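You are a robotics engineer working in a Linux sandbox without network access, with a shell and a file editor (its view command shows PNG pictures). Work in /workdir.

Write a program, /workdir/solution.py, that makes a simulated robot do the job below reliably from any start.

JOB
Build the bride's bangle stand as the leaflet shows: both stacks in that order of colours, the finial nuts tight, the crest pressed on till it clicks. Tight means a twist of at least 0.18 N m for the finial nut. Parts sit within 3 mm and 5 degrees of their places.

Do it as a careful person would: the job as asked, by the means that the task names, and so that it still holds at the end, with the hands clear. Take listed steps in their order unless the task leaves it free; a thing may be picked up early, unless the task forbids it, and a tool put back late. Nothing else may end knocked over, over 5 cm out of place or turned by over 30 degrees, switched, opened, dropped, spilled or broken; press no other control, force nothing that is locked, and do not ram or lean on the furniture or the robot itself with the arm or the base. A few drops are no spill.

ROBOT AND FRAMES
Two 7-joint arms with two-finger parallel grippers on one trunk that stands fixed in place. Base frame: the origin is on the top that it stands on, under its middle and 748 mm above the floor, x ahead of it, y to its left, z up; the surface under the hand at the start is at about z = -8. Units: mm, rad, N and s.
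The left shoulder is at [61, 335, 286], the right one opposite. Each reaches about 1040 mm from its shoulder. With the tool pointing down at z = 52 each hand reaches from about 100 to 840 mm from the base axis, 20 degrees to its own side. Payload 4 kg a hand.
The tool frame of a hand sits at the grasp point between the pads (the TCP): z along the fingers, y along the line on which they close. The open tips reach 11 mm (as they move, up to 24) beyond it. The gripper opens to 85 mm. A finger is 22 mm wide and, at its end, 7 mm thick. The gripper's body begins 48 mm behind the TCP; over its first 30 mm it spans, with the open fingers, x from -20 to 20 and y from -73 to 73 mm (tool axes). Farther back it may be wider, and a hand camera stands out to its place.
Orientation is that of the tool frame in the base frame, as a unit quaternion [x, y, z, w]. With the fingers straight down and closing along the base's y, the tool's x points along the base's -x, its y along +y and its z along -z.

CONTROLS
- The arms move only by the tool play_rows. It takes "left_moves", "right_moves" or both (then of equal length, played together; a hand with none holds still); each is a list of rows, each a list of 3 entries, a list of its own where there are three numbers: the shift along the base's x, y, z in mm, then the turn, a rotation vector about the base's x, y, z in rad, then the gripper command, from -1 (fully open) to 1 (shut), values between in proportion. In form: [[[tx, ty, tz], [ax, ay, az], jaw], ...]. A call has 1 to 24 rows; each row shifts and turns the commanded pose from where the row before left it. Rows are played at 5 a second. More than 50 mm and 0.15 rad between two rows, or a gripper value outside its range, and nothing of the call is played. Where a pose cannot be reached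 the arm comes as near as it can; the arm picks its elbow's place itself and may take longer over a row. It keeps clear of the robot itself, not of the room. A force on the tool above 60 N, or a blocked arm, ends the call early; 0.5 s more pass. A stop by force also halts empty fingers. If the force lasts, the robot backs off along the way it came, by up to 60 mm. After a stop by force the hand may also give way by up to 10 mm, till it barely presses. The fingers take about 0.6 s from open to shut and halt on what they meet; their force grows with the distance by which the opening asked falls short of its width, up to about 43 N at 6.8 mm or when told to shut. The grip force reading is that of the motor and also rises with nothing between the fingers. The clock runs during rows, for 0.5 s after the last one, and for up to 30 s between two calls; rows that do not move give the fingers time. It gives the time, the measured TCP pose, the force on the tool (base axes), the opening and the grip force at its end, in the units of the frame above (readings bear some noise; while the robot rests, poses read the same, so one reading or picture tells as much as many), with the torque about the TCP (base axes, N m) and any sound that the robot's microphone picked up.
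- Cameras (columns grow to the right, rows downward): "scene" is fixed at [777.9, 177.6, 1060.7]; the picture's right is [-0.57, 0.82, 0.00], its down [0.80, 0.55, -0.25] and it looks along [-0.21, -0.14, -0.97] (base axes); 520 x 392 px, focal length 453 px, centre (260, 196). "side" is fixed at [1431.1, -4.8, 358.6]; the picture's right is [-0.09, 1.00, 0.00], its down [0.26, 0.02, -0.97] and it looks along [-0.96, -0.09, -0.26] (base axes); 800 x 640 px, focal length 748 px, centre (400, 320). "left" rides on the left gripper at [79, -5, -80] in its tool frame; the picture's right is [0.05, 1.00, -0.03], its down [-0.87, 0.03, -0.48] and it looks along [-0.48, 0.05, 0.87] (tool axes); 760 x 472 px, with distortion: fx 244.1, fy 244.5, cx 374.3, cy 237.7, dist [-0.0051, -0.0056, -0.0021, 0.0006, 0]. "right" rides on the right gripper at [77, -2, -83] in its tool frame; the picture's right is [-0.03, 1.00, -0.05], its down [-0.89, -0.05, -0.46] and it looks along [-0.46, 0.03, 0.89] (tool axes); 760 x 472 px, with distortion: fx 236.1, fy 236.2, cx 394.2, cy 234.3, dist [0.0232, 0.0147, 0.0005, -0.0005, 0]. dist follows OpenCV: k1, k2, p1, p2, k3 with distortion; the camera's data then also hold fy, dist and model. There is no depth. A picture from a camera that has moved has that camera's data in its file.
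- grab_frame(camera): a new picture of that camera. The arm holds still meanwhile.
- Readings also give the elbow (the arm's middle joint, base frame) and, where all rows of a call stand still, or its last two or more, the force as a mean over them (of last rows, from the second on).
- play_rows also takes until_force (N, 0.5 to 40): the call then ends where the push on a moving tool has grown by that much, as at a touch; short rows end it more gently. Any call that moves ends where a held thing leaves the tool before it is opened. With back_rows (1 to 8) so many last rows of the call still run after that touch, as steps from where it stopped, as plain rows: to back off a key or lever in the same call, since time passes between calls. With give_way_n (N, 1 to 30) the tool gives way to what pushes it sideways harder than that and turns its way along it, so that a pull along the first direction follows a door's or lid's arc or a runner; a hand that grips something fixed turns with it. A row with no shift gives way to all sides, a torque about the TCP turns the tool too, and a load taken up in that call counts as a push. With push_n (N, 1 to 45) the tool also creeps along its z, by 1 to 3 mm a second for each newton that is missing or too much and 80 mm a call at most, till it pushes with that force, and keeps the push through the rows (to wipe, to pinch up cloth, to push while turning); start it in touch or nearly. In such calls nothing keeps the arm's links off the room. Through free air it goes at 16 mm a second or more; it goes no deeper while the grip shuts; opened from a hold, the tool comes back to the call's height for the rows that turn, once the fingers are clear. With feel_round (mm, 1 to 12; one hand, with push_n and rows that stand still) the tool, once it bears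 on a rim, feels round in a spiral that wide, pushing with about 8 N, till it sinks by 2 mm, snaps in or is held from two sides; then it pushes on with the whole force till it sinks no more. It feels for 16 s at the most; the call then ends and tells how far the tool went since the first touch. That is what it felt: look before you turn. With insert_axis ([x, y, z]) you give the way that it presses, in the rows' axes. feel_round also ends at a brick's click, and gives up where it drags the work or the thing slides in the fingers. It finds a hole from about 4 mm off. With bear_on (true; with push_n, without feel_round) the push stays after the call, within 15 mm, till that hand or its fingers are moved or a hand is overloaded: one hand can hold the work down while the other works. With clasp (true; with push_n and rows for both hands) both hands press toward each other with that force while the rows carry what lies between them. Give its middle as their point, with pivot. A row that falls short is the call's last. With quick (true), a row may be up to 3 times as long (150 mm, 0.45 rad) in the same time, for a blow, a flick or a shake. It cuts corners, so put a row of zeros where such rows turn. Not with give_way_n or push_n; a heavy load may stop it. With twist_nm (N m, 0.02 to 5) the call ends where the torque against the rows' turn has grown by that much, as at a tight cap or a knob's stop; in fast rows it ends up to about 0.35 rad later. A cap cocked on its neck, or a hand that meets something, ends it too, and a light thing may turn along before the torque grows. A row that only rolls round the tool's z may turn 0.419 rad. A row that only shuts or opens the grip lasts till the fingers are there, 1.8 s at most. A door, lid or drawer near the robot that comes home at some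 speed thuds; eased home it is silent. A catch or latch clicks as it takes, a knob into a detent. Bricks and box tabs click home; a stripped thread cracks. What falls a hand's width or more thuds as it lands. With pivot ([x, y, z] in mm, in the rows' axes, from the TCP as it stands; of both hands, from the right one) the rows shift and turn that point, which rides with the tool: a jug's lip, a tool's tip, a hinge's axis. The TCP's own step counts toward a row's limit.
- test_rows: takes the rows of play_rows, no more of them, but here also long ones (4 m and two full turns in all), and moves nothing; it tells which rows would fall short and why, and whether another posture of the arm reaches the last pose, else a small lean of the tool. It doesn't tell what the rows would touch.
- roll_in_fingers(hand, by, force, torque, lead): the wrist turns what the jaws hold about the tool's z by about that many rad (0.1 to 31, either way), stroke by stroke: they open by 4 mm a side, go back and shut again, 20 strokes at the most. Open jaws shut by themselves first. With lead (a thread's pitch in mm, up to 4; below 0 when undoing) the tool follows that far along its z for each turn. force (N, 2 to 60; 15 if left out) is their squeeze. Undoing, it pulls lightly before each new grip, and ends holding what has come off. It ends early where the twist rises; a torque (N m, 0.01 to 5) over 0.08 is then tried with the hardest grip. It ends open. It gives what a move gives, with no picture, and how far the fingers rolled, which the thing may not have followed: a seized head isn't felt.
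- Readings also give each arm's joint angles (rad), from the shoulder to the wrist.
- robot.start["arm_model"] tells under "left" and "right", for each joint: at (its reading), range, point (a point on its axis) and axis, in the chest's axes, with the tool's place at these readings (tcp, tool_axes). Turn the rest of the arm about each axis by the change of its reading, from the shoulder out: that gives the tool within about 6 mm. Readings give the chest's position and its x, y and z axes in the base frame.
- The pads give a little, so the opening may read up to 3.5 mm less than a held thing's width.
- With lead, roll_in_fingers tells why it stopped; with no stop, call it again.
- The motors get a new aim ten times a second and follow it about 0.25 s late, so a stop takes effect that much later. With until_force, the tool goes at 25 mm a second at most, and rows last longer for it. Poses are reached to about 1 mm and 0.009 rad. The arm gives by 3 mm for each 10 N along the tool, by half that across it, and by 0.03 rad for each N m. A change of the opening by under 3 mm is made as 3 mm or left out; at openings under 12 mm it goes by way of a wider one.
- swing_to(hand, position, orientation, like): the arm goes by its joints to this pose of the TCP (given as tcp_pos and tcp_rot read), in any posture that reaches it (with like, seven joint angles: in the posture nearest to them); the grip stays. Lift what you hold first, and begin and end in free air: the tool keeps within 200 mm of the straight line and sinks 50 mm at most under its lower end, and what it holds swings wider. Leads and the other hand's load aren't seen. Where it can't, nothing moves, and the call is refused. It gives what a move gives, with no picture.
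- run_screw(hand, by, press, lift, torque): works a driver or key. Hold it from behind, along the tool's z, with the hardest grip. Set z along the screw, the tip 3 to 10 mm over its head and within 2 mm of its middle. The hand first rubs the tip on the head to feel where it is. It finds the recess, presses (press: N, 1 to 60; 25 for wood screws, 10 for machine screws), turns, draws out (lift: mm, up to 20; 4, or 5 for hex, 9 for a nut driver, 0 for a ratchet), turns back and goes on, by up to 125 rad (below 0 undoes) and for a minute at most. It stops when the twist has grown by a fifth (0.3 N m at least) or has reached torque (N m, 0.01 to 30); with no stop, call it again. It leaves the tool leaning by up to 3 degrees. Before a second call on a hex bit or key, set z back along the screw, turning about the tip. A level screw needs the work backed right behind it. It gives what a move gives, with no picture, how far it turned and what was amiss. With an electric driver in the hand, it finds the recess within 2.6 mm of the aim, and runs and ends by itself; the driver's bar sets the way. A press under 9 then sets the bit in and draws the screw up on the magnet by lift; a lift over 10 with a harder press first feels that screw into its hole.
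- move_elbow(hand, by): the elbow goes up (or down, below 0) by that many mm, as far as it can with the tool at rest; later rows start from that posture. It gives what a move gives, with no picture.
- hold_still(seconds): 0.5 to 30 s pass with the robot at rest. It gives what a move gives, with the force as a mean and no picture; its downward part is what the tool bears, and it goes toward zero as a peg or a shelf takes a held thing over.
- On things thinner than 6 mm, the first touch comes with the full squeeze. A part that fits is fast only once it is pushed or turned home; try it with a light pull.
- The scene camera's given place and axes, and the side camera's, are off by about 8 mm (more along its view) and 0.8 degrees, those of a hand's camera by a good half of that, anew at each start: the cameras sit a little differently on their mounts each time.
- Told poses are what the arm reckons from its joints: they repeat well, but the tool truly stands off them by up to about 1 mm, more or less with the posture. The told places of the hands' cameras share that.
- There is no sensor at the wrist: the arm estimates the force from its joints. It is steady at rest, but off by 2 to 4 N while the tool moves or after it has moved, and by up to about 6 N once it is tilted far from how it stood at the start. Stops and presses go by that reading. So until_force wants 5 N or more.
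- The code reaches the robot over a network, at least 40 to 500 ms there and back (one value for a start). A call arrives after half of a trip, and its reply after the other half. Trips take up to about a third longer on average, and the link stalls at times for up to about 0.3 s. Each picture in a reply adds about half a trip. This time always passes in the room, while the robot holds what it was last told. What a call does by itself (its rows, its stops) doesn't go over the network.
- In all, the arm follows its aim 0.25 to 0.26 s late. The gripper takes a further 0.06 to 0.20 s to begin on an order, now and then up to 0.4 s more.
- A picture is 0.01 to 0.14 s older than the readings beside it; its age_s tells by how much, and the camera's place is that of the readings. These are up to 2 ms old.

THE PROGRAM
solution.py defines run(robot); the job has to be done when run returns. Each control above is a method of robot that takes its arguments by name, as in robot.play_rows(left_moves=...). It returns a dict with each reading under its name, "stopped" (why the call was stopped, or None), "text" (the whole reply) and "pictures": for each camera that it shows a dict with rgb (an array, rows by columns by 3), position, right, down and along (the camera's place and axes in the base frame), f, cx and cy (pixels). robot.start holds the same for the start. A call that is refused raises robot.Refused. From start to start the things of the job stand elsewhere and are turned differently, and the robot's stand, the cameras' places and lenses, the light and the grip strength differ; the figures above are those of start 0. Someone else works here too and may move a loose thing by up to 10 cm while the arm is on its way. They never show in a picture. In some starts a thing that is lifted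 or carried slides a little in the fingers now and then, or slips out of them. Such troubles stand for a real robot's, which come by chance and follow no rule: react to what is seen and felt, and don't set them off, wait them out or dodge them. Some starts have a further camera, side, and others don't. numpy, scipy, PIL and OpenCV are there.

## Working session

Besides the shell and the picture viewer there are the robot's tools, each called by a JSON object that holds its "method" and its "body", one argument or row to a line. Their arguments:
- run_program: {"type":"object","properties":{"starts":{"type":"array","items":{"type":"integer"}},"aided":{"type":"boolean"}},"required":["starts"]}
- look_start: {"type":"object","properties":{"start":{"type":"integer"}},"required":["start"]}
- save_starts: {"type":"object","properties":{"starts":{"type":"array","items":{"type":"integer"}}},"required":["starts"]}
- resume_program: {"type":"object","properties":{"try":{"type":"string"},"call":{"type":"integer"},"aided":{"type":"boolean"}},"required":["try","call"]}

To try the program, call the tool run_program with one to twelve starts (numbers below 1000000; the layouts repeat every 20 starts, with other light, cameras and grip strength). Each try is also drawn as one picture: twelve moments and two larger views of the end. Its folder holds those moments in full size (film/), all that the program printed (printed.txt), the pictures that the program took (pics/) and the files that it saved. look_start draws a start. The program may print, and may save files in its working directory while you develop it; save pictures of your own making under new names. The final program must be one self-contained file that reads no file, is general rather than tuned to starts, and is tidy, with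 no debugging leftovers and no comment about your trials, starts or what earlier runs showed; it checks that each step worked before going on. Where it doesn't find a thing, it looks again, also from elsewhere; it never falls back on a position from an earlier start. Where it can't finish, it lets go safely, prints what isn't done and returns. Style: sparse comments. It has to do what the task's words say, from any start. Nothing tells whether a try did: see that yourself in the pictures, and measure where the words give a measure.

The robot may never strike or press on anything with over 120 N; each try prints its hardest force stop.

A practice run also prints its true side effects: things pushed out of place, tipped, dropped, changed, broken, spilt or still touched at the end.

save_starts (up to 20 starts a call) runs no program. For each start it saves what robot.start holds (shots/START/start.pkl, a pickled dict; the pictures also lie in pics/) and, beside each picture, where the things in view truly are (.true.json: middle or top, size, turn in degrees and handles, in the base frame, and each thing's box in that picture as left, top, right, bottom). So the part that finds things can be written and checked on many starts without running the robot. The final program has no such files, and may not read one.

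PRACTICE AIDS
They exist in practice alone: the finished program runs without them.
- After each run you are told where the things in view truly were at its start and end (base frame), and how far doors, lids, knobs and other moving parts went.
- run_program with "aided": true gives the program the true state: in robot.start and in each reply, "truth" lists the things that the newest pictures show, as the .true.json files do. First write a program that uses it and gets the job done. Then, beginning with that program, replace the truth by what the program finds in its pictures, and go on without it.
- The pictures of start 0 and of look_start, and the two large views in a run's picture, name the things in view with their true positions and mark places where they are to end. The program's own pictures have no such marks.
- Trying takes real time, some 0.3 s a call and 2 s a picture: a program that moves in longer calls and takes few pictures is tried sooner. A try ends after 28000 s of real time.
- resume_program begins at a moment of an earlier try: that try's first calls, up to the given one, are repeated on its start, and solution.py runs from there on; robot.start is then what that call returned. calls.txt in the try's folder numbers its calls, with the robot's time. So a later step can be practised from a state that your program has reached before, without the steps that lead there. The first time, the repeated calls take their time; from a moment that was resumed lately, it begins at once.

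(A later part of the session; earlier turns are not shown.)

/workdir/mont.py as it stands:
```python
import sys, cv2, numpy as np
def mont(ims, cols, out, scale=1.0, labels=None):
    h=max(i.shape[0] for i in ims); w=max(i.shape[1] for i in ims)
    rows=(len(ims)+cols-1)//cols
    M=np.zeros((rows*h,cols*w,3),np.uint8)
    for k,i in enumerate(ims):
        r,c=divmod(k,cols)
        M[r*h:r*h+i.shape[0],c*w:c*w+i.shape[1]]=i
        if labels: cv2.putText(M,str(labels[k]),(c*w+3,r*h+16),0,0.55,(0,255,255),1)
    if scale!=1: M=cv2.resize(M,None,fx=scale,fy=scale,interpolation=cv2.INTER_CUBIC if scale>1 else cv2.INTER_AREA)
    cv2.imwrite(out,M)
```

```bash
cd /workdir; ls runs/002_start0 runs/002_start0/pics | tr '\n' ' '; cat runs/002_start0/calls.txt | cut -c1-150 | head -8; cut -c1-700 runs/002_start0/printed.txt | head -48; grep -v "bridal\|velvet\|^left_\|^right_\|^chest" runs/002_start0/printed.txt | grep name | cut -c1-300 | sort | uniq; tail -4 runs/002_start0/printed.txt | cut -c1-600
```

```text
runs/002_start0: calls.txt film film.png pics printed.txt solution.py  runs/002_start0/pics: 000_left.json 000_left.png 000_right.json 000_right.png 000_scene.json 000_scene.png 000_side.json 000_side.png 002_right.json 002_right.png 004_right.json 004_right.png 007_right.json 007_right.png 009_right.json 009_right.png 014_left.json 014_left.png 017_left.json 017_left.png 019_left.json 019_left.png 021_left.json 021_left.png 022_side.json 022_side.png 026_left.json 026_left.png 1 2.1 s play_rows
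2 2.4 s grab_frame
3 3.8 s play_rows
4 4.0 s grab_frame
5 5.4 s play_rows
6 5.7 s grab_frame
7 7.4 s play_rows
8 7.7 s grab_frame
['Refused', 'start']
1.4209773540496826 t: 2.1
left_tcp_pos: [447.1, 108.0, 304.3]
left_tcp_rot: [0.001, 1.0, 0.0, 0.0]
left_wrist_force: [0.1, 0.0, 0.0]
left_ft_torque: [0.0, 0.0, 0.0]
left_width: 85.1
left_grip_force: 0.1
left_joint angles: [0.134, 0.396, -0.574, 1.44, 0.215, 1.368, 2.428]
left_elbow: [219.2, 315.0, 674.9]
right_tcp_pos: [600.4, -249.8, 119.3]
right_tcp_rot: [0.001, 1.0, 0.0, 0.0]
right_wrist_force: [-0.1, 0.9, -1.4]
right_ft_torque: [0.03, -0.15, -0.05]
right_width: 85.1
right_grip_force: 0.0
right_joint angles: [-0.361, 1.004, -1.075, 1.382, 0.888, 1.274, 2.374]
right_elbow: [386.2, -463.0, 515.9]
right joints allow a turn about the tool's z of: [6.283, -0.873]
chest position: [0.0, 0.0, 285.7]
chest axes: [[1.0, 0.0001, 0.0], [-0.0001, 1.0, 0.0], [0.0, 0.0, 1.0]] ['stopped', 'text', 't', 'left_tcp_pos', 'left_tcp_rot', 'left_wrist_force', 'left_ft_torque', 'left_width', 'left_grip_force', 'left_joint angles', 'left_elbow', 'right_tcp_pos', 'right_tcp_rot', 'right_wrist_force', 'right_ft_torque', 'right_width', 'right_grip_force', 'right_joint angles', 'right_elbow', "right joints allow a turn about the tool's z of", 'chest position', 'chest axes', 'truth', 'pictures'] []
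1.0062594413757324 taken ['stopped', 'text', 'taken', 'truth', 'pictures']
    {'name': 'bangle stand base', 'centre': [459.0, -46.0, 59.0], 'size': [207.0, 99.0, 133.0], 'yaw': 20.0, 'tilt': 0, 'foot_top_z': [-8.0, 125.0]}
    {'name': 'velvet roll', 'centre': [709.0, -377.0, 47.0], 'size': [48.0, 47.0, 94.0], 'yaw': -59.0, 'tilt': 0, 'foot_top_z': [0.0, 94.0]}
    {'name': 'bridal kada', 'centre': [376.0, 204.0, 9.0], 'size': [58.0, 57.0, 17.0], 'yaw': 74.0, 'tilt': 0, 'foot_top_z': [1.0, 17.0]}
    {'name': 'bridal bangle', 'centre': [261.0, 343.0, 8.0], 'size': [58.0, 57.0, 14.0], 'yaw': -10.0, 'tilt': 0, 'foot_top_z': [1.0, 15.0]}
    {'name': 'bridal bangle', 'centre': [648.0, -68.0, 6.0], 'size': [58.0, 57.0, 13.0], 'yaw': 150.0, 'tilt': 0, 'foot_top_z': [0.0, 13.0]}
    {'name': 'bridal bangle', 'centre': [295.0, 115.0, 7.0], 'size': [58.0, 57.0, 13.0], 'yaw': -7.0, 'tilt': 0, 'foot_top_z': [1.0, 14.0]}
    {'name': 'bridal bangle', 'centre': [753.0, -297.0, 7.0], 'size': [58.0, 57.0, 14.0], 'yaw': 137.0, 'tilt': 0, 'foot_top_z': [0.0, 14.0]}
    {'name': 'bridal kada', 'centre': [736.0, -104.0, 8.0], 'size': [58.0, 57.0, 17.0], 'yaw': -168.0, 'tilt': 0, 'foot_top_z': [0.0, 17.0]}
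    {'name': 'velvet roll', 'centre': [204.0, -20.0, 16.0], 'size': [48.0, 47.0, 94.0], 'yaw': 128.0, 'tilt': 90, 'foot_top_z': [-17.0, 50.0]}
    {'name': 'bridal kada', 'centre': [713.0, -207.0, 8.0], 'size': [58.0, 57.0, 17.0], 'yaw': 39.0, 'tilt': 0, 'foot_top_z': [0.0, 17.0]}
    {'name': 'bridal bangle', 'centre': [624.0, -155.0, 7.0], 'size': [58.0, 57.0, 14.0], 'yaw': -74.0, 'tilt': 0, 'foot_top_z': [0.0, 14.0]}
    {'name': 'bridal bangle', 'centre': [259.0, 199.0, 7.0], 'size': [58.0, 57.0, 13.0], 'yaw': 61.0, 'tilt': 0, 'foot_top_z': [1.0, 14.0]}
    {'name': 'bridal bangle', 'centre': [796.0, -165.0, 6.0], 'size': [58.0, 57.0, 13.0], 'yaw': -178.0, 'tilt': 0, 'foot_top_z': [0.0, 13.0]}
    {'name': 'bridal bangle', 'centre': [317.0, 258.0, 8.0], 'size': [58.0, 57.0, 14.0], 'yaw': 165.0, 'tilt': 0, 'foot_top_z': [1.0, 15.0]}
    {'name': 'bridal kada', 'centre': [177.0, 247.0, 9.0], 'size': [58.0, 57.0, 17.0], 'yaw': 47.0, 'tilt': 0, 'foot_top_z': [1.0, 17.0]}
    {'name': 'cross bar', 'centre': [139.0, 132.0, 14.0], 'size': [141.0, 26.0, 9.0], 'yaw': 132.0, 'tilt': 0, 'foot_top_z': [9.0, 18.0]}
0.9434900283813477 t: 3.8
left_tcp_pos: [447.1, 107.9, 304.3]
left_tcp_rot: [0.001, 1.0, 0.0, 0.0]
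left_wrist_force: [0.1, 0.0, 0.0]
left_ft_torque: [0.0, 0.01, 0.0]
left_width: 85.1
left_grip_force: 0.0
left_joint angles: [0.134, 0.396, -0.574, 1.44, 0.215, 1.368, 2.428]
left_elbow: [218.0, 315.1, 675.2]
right_tcp_pos: [639.5, -249.7, 60.5]
    {'name': 'bangle stand base', 'centre': [459.0, -46.0, 59.0], 'size': [207.0, 99.0, 133.0], 'yaw': 20.0, 'tilt': 0, 'foot_top_z': [-8.0, 125.0]}
    {'name': 'cross bar', 'centre': [139.0, 132.0, 14.0], 'size': [141.0, 26.0, 9.0], 'yaw': 132.0, 'tilt': 0, 'foot_top_z': [9.0, 18.0]}
{'stopped': None, 'text': 'left hand would fall short: row 1 (row 1: joint 4 at its end (1 is at the shoulder); short by 337.0 mm and 0.0 rad; no clear posture reaches the last pose from here)', 'left hand would fall short': 'row 1 (row 1: joint 4 at its end (1 is at the shoulder); short by 337.0 mm and 0.0 rad; no clear posture reaches the last pose from here)', 'truth': [{'name': 'bangle stand base', 'centre': [459.0, -46.0, 59.0], 'size': [207.0, 99.0, 133.0], 'yaw': 20.0, 'tilt': 0, 'foot_top_z': [-8.0, 125.0]}, {'name': 'velvet roll', 'centre': [709.0, -377.0, 47.0], 'size': [48.0, 47.0, 
{'stopped': None, 'text': 'every row is in reach', 'every row is in reach': '', 'truth': [{'name': 'bangle stand base', 'centre': [459.0, -46.0, 59.0], 'size': [207.0, 99.0, 133.0], 'yaw': 20.0, 'tilt': 0, 'foot_top_z': [-8.0, 125.0]}, {'name': 'velvet roll', 'centre': [709.0, -377.0, 47.0], 'size': [48.0, 47.0, 94.0], 'yaw': -59.0, 'tilt': 0, 'foot_top_z': [0.0, 94.0]}, {'name': 'bridal kada', 'centre': [376.0, 204.0, 9.0], 'size': [58.0, 57.0, 17.0], 'yaw': 74.0, 'tilt': 0, 'foot_top_z': [1.0, 17.0]}, {'name': 'bridal bangle', 'centre': [261.0, 343.0, 8.0], 'size': [58.0, 57.0, 14.0], 'yaw':
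{'stopped': None, 'text': 'left hand would fall short: row 1 (row 1: joint 6, 7 at its end (1 is at the shoulder); short by 1.0 mm and 0.244 rad; another posture of the arm reaches the last pose)', 'left hand would fall short': 'row 1 (row 1: joint 6, 7 at its end (1 is at the shoulder); short by 1.0 mm and 0.244 rad; another posture of the arm reaches the last pose)', 'truth': [{'name': 'bangle stand base', 'centre': [459.0, -46.0, 59.0], 'size': [207.0, 99.0, 133.0], 'yaw': 20.0, 'tilt': 0, 'foot_top_z': [-8.0, 125.0]}, {'name': 'velvet roll', 'centre': [709.0, -377.0, 47.0], 'size': [48.0, 
{'stopped': None, 'text': 't: 31.9\nleft_tcp_pos: [200.6, 139.0, 80.1]\nleft_tcp_rot: [0.002, 1.0, 0.0, 0.001]\nleft_wrist_force: [0.8, -0.8, -1.1]\nleft_mean force: [0.72, -0.74, -1.12]\nleft_ft_torque: [0.3, 0.29, -0.04]\nleft_width: 85.1\nleft_grip_force: 0.1\nleft_joint angles: [0.023, 0.96, -1.518, 2.454, 1.189, 1.082, 0.782]\nleft_elbow: [401.0, 334.2, 532.8]\nright_tcp_pos: [560.3, -398.9, 249.8]\nright_tcp_rot: [0.001, 1.0, 0.0, -0.002]\nright_wrist_force: [0.1, -0.1, -1.9]\nright_mean force: [0.11, -0.1, -1.91]\nright_ft_torque: [0.22, -0.07, -0.1]\nright_width: 85.1\nright_grip_force
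```

```bash
cd /workdir; python3 -c "
from mont import *
P='runs/002_start0/pics/'
n=['004_right','007_right','009_right','017_left','021_left','026_left']
mont([cv2.imread(P+i+'.png') for i in n],2,'v/a.png',1.25,n)
"
```

```text
(no output)
```

View /workdir/v/a.png

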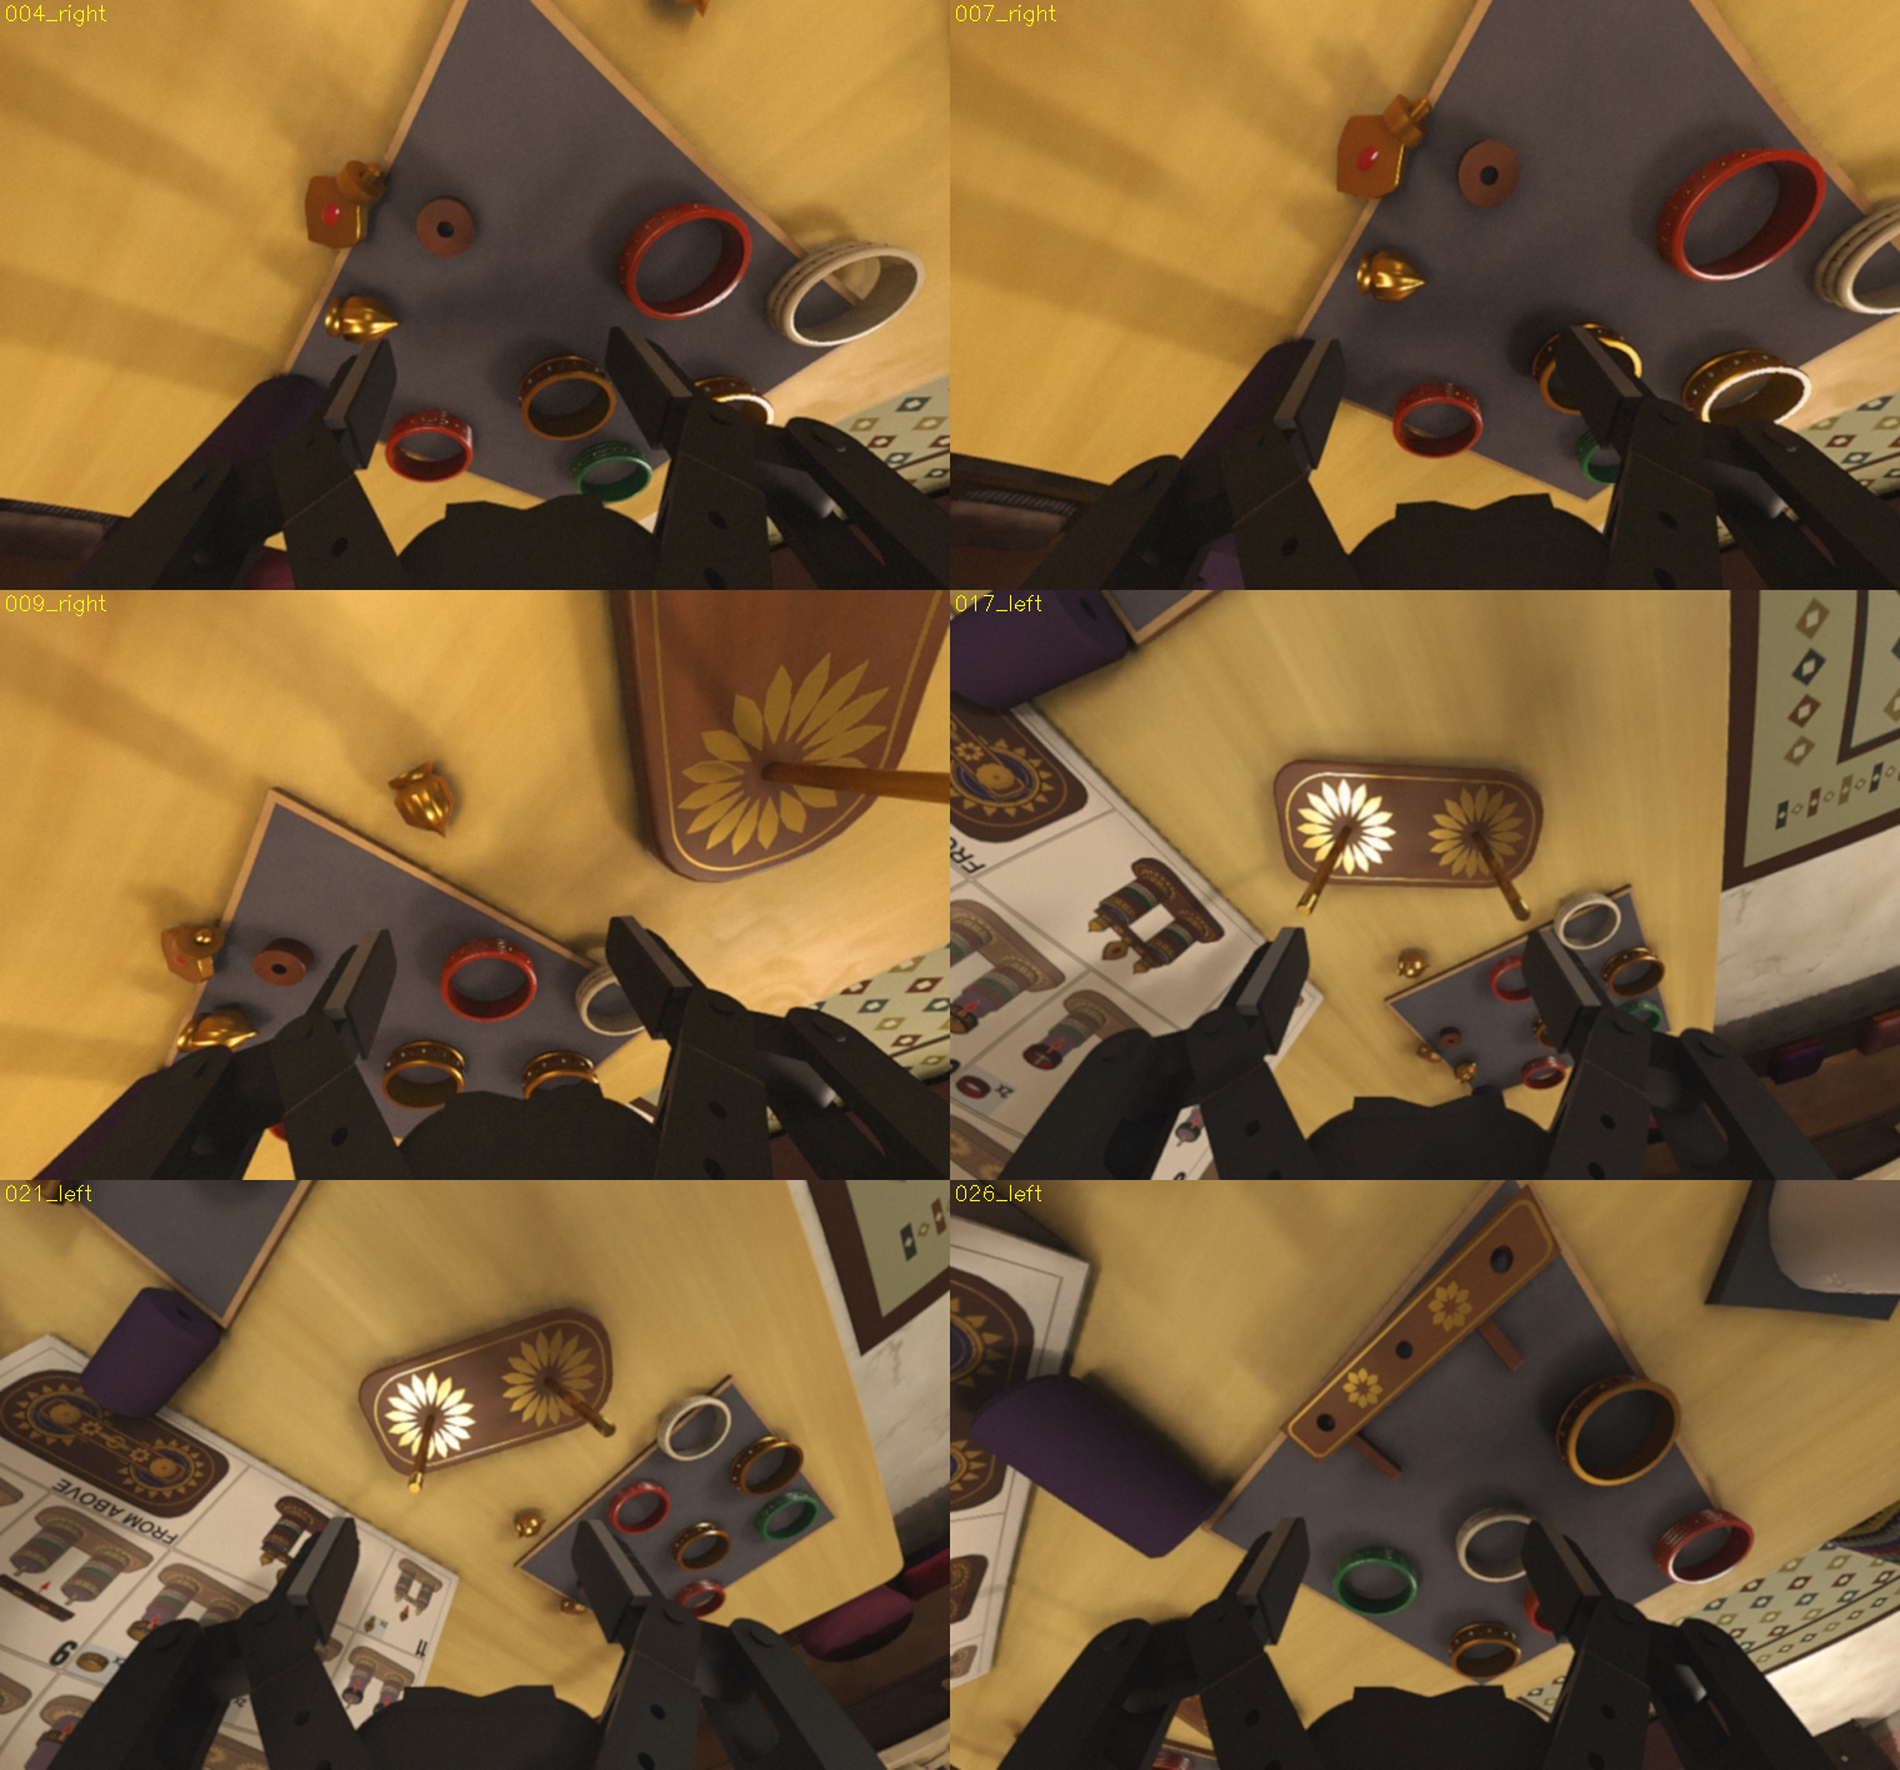

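View /workdir/runs/002_start0/film.png

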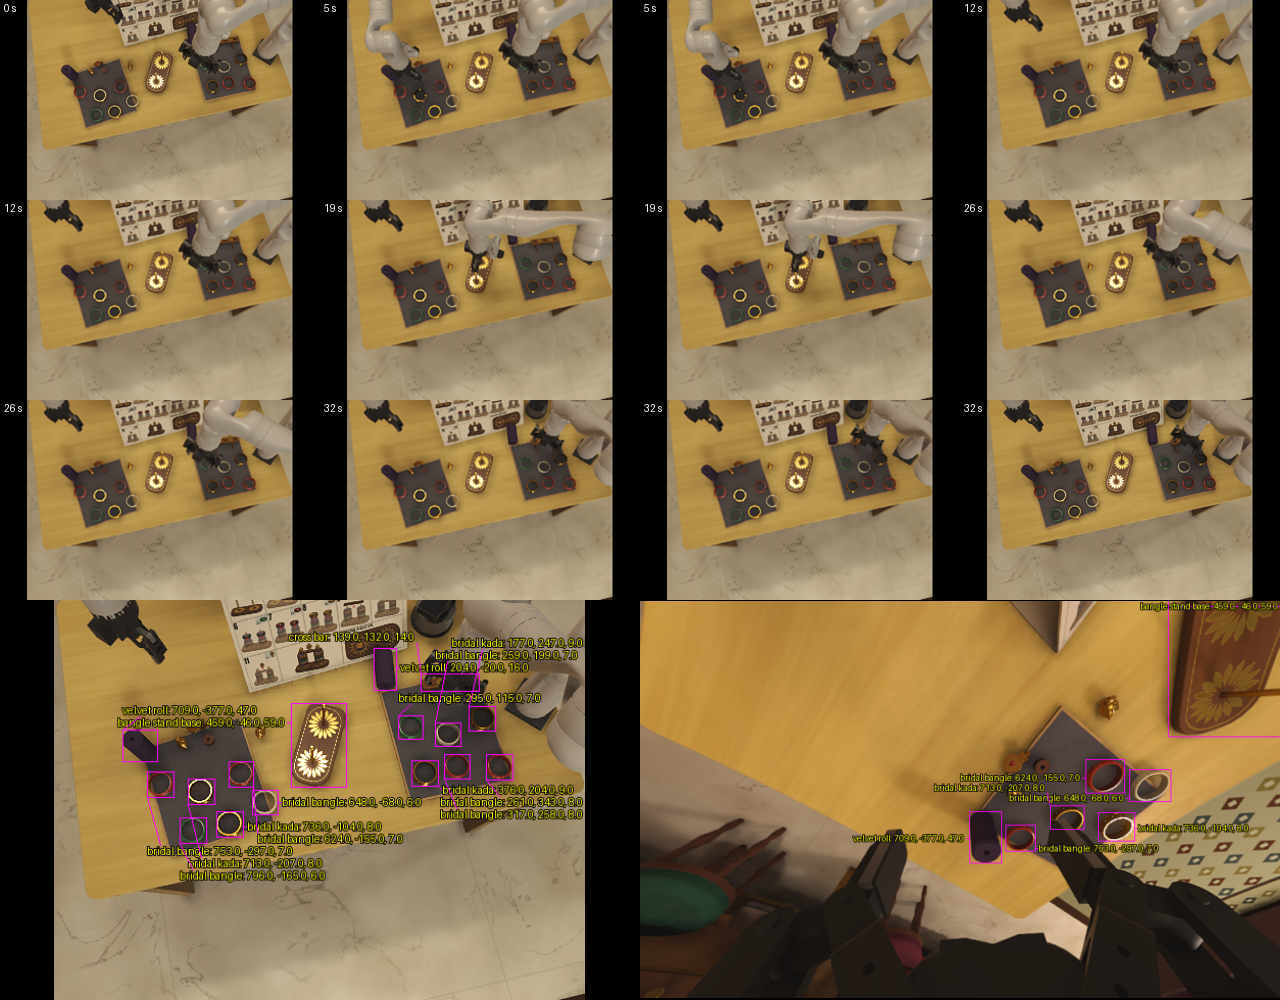

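```bash
cd /workdir; cat > t1.py <<'E'
from mont import *
i=cv2.imread('shots/6/pics/000_side.png')
src=np.float32([[419,130],[629,148],[567,322],[373,263]])*1.25
dst=np.float32([[0,0],[840,0],[840,594],[0,594]])
ref=cv2.warpPerspective(i,cv2.getPerspectiveTransform(src,dst),(840,594),flags=cv2.INTER_CUBIC)
sift=cv2.AffineFeature_create(cv2.SIFT_create(),3)
r2=cv2.resize(ref,None,fx=.5,fy=.5,interpolation=cv2.INTER_AREA)
k0,d0=sift.detectAndCompute(r2,None)
out=[]
for s in range(20):
    j=cv2.imread(f'shots/{s}/pics/000_side.png')
    k,d=cv2.SIFT_create().detectAndCompute(j,None)
    m=sorted(cv2.BFMatcher().match(d,d0),key=lambda a:a.distance)[:150]
    H,inl=cv2.findHomography(np.float32([k[a.queryIdx].pt for a in m]),np.float32([k0[a.trainIdx].pt for a in m])*2,cv2.RANSAC,5)
    w=cv2.warpPerspective(j,H,(840,594),flags=cv2.INTER_CUBIC)
    out.append(np.hstack([w[60:115,410:510],w[60:115,570:670],w[60:115,730:830],w[225:280,90:190],w[225:280,250:350],w[225:280,410:510]]))
mont(out,2,'v/a.png',1,list(range(20)))
E
python3 t1.py
```

```text
(no output)
```

View /workdir/v/a.png

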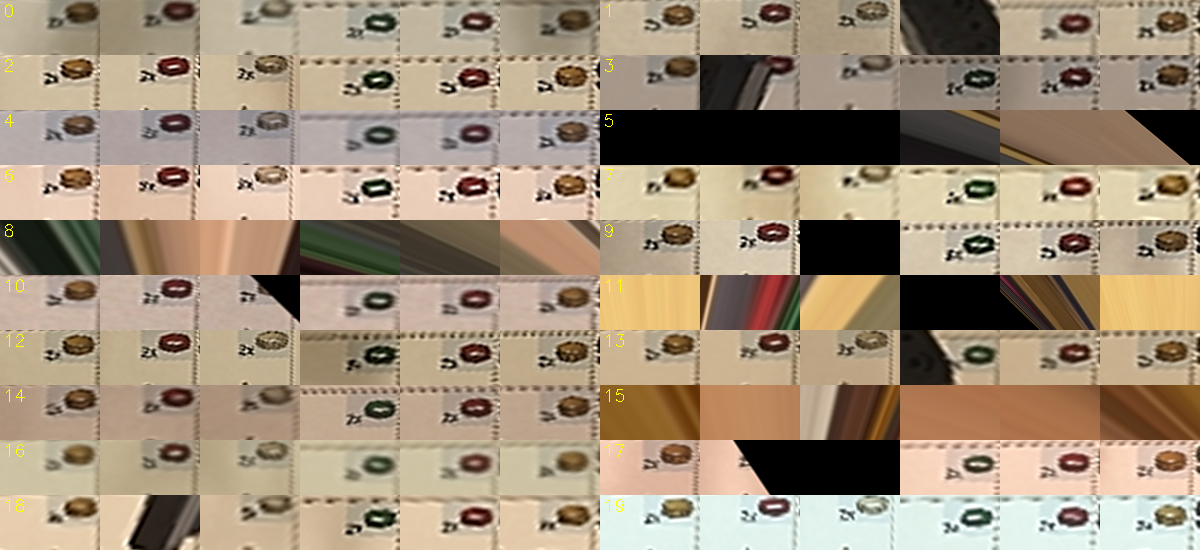

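```bash
cd /workdir; cat > solution.py <<'E'
import numpy as np, pickle, time, os
from scipy.spatial.transform import Rotation as Ro
np.set_printoptions(precision=2,suppress=True,linewidth=200)
DOWN=np.diag([-1.,1,-1])
def Rz(a): return Ro.from_rotvec([0,0,np.radians(a)]).as_matrix()
def Ry(a): return Ro.from_rotvec([0,np.radians(a),0]).as_matrix()
def Rx(a): return Ro.from_rotvec([np.radians(a),0,0]).as_matrix()
def run(robot):
    T0=time.time()
    S={'r':robot.start}; log=[]
    C={h:(np.array(robot.start[h+'_tcp_pos']),DOWN) for h in ('left','right')}
    def go(T,jaw=-1,rest=0):
        ds={h:(np.array(p,float)-C[h][0],Ro.from_matrix(R@C[h][1].T).as_rotvec()) for h,(p,R) in T.items()}
        n=max(int(max(np.linalg.norm(d)/45,np.linalg.norm(w)/.145))+1 for d,w in ds.values())
        rows={h+'_moves':[[list(d/n),list(w/n),jaw]]*n+[[[0,0,0],[0,0,0],jaw]]*rest for h,(d,w) in ds.items()}
        for k in range(0,n+rest,24):
            r=S['r']=robot.play_rows(**{h:v[k:k+24] for h,v in rows.items()})
        for h,(p,R) in T.items():
            C[h]=(np.array(p,float),R)
            print(h,r['t'],r['stopped'],np.array(r[h+'_tcp_pos'])-p,np.degrees(Ro.from_matrix(Ro.from_quat(r[h+'_tcp_rot']).as_matrix()@R.T).as_rotvec()),r[h+'_joint angles'],r[h+'_wrist_force'],r[h+'_width'])
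        log.append({k:v for k,v in r.items() if k!='pictures'})
    def look(c):
        r=robot.grab_frame(camera=c)
        log.append({'cam':c,**{k:v for k,v in r['pictures'][c].items() if k!='rgb'}})
    V=[((450,220,310),0,0,0),((450,220,310),-90,0,0),((450,220,310),-180,0,0),((450,220,310),-240,0,0),
       ((520,200,320),-180,-28,0),((400,200,320),-130,20,0),((400,250,320),-90,-28,0),((560,300,310),-40,-20,20),((330,300,320),0,-28,-15)]
    for p,yaw,ty,tx in V:
        R=Rz(yaw)@Ry(-ty)@Rx(tx)@DOWN
        go({'left':(p,R),'right':((p[0],-p[1]-60,p[2]),R)},rest=1)
        look('left');look('right')
    go({'left':((250,560,380),DOWN),'right':((250,-560,380),DOWN)})
    look('scene')
    p=np.array([450,-100,300.])
    go({'right':(p,DOWN)})
    for i in range(2): go({'right':(p,DOWN)})
    for d in [0.3]*5+[-0.3]*6:
        p=p+[d,d,0]; go({'right':(p,DOWN)})
    for j in (-.5,0,.5,1):
        go({'right':(p,DOWN)},j); look('right')
    pickle.dump(log,open('log.pkl','wb'))
    print(os.cpu_count(),os.getcwd(),T0,time.time()-T0)
E
```

```text
(no output)
```

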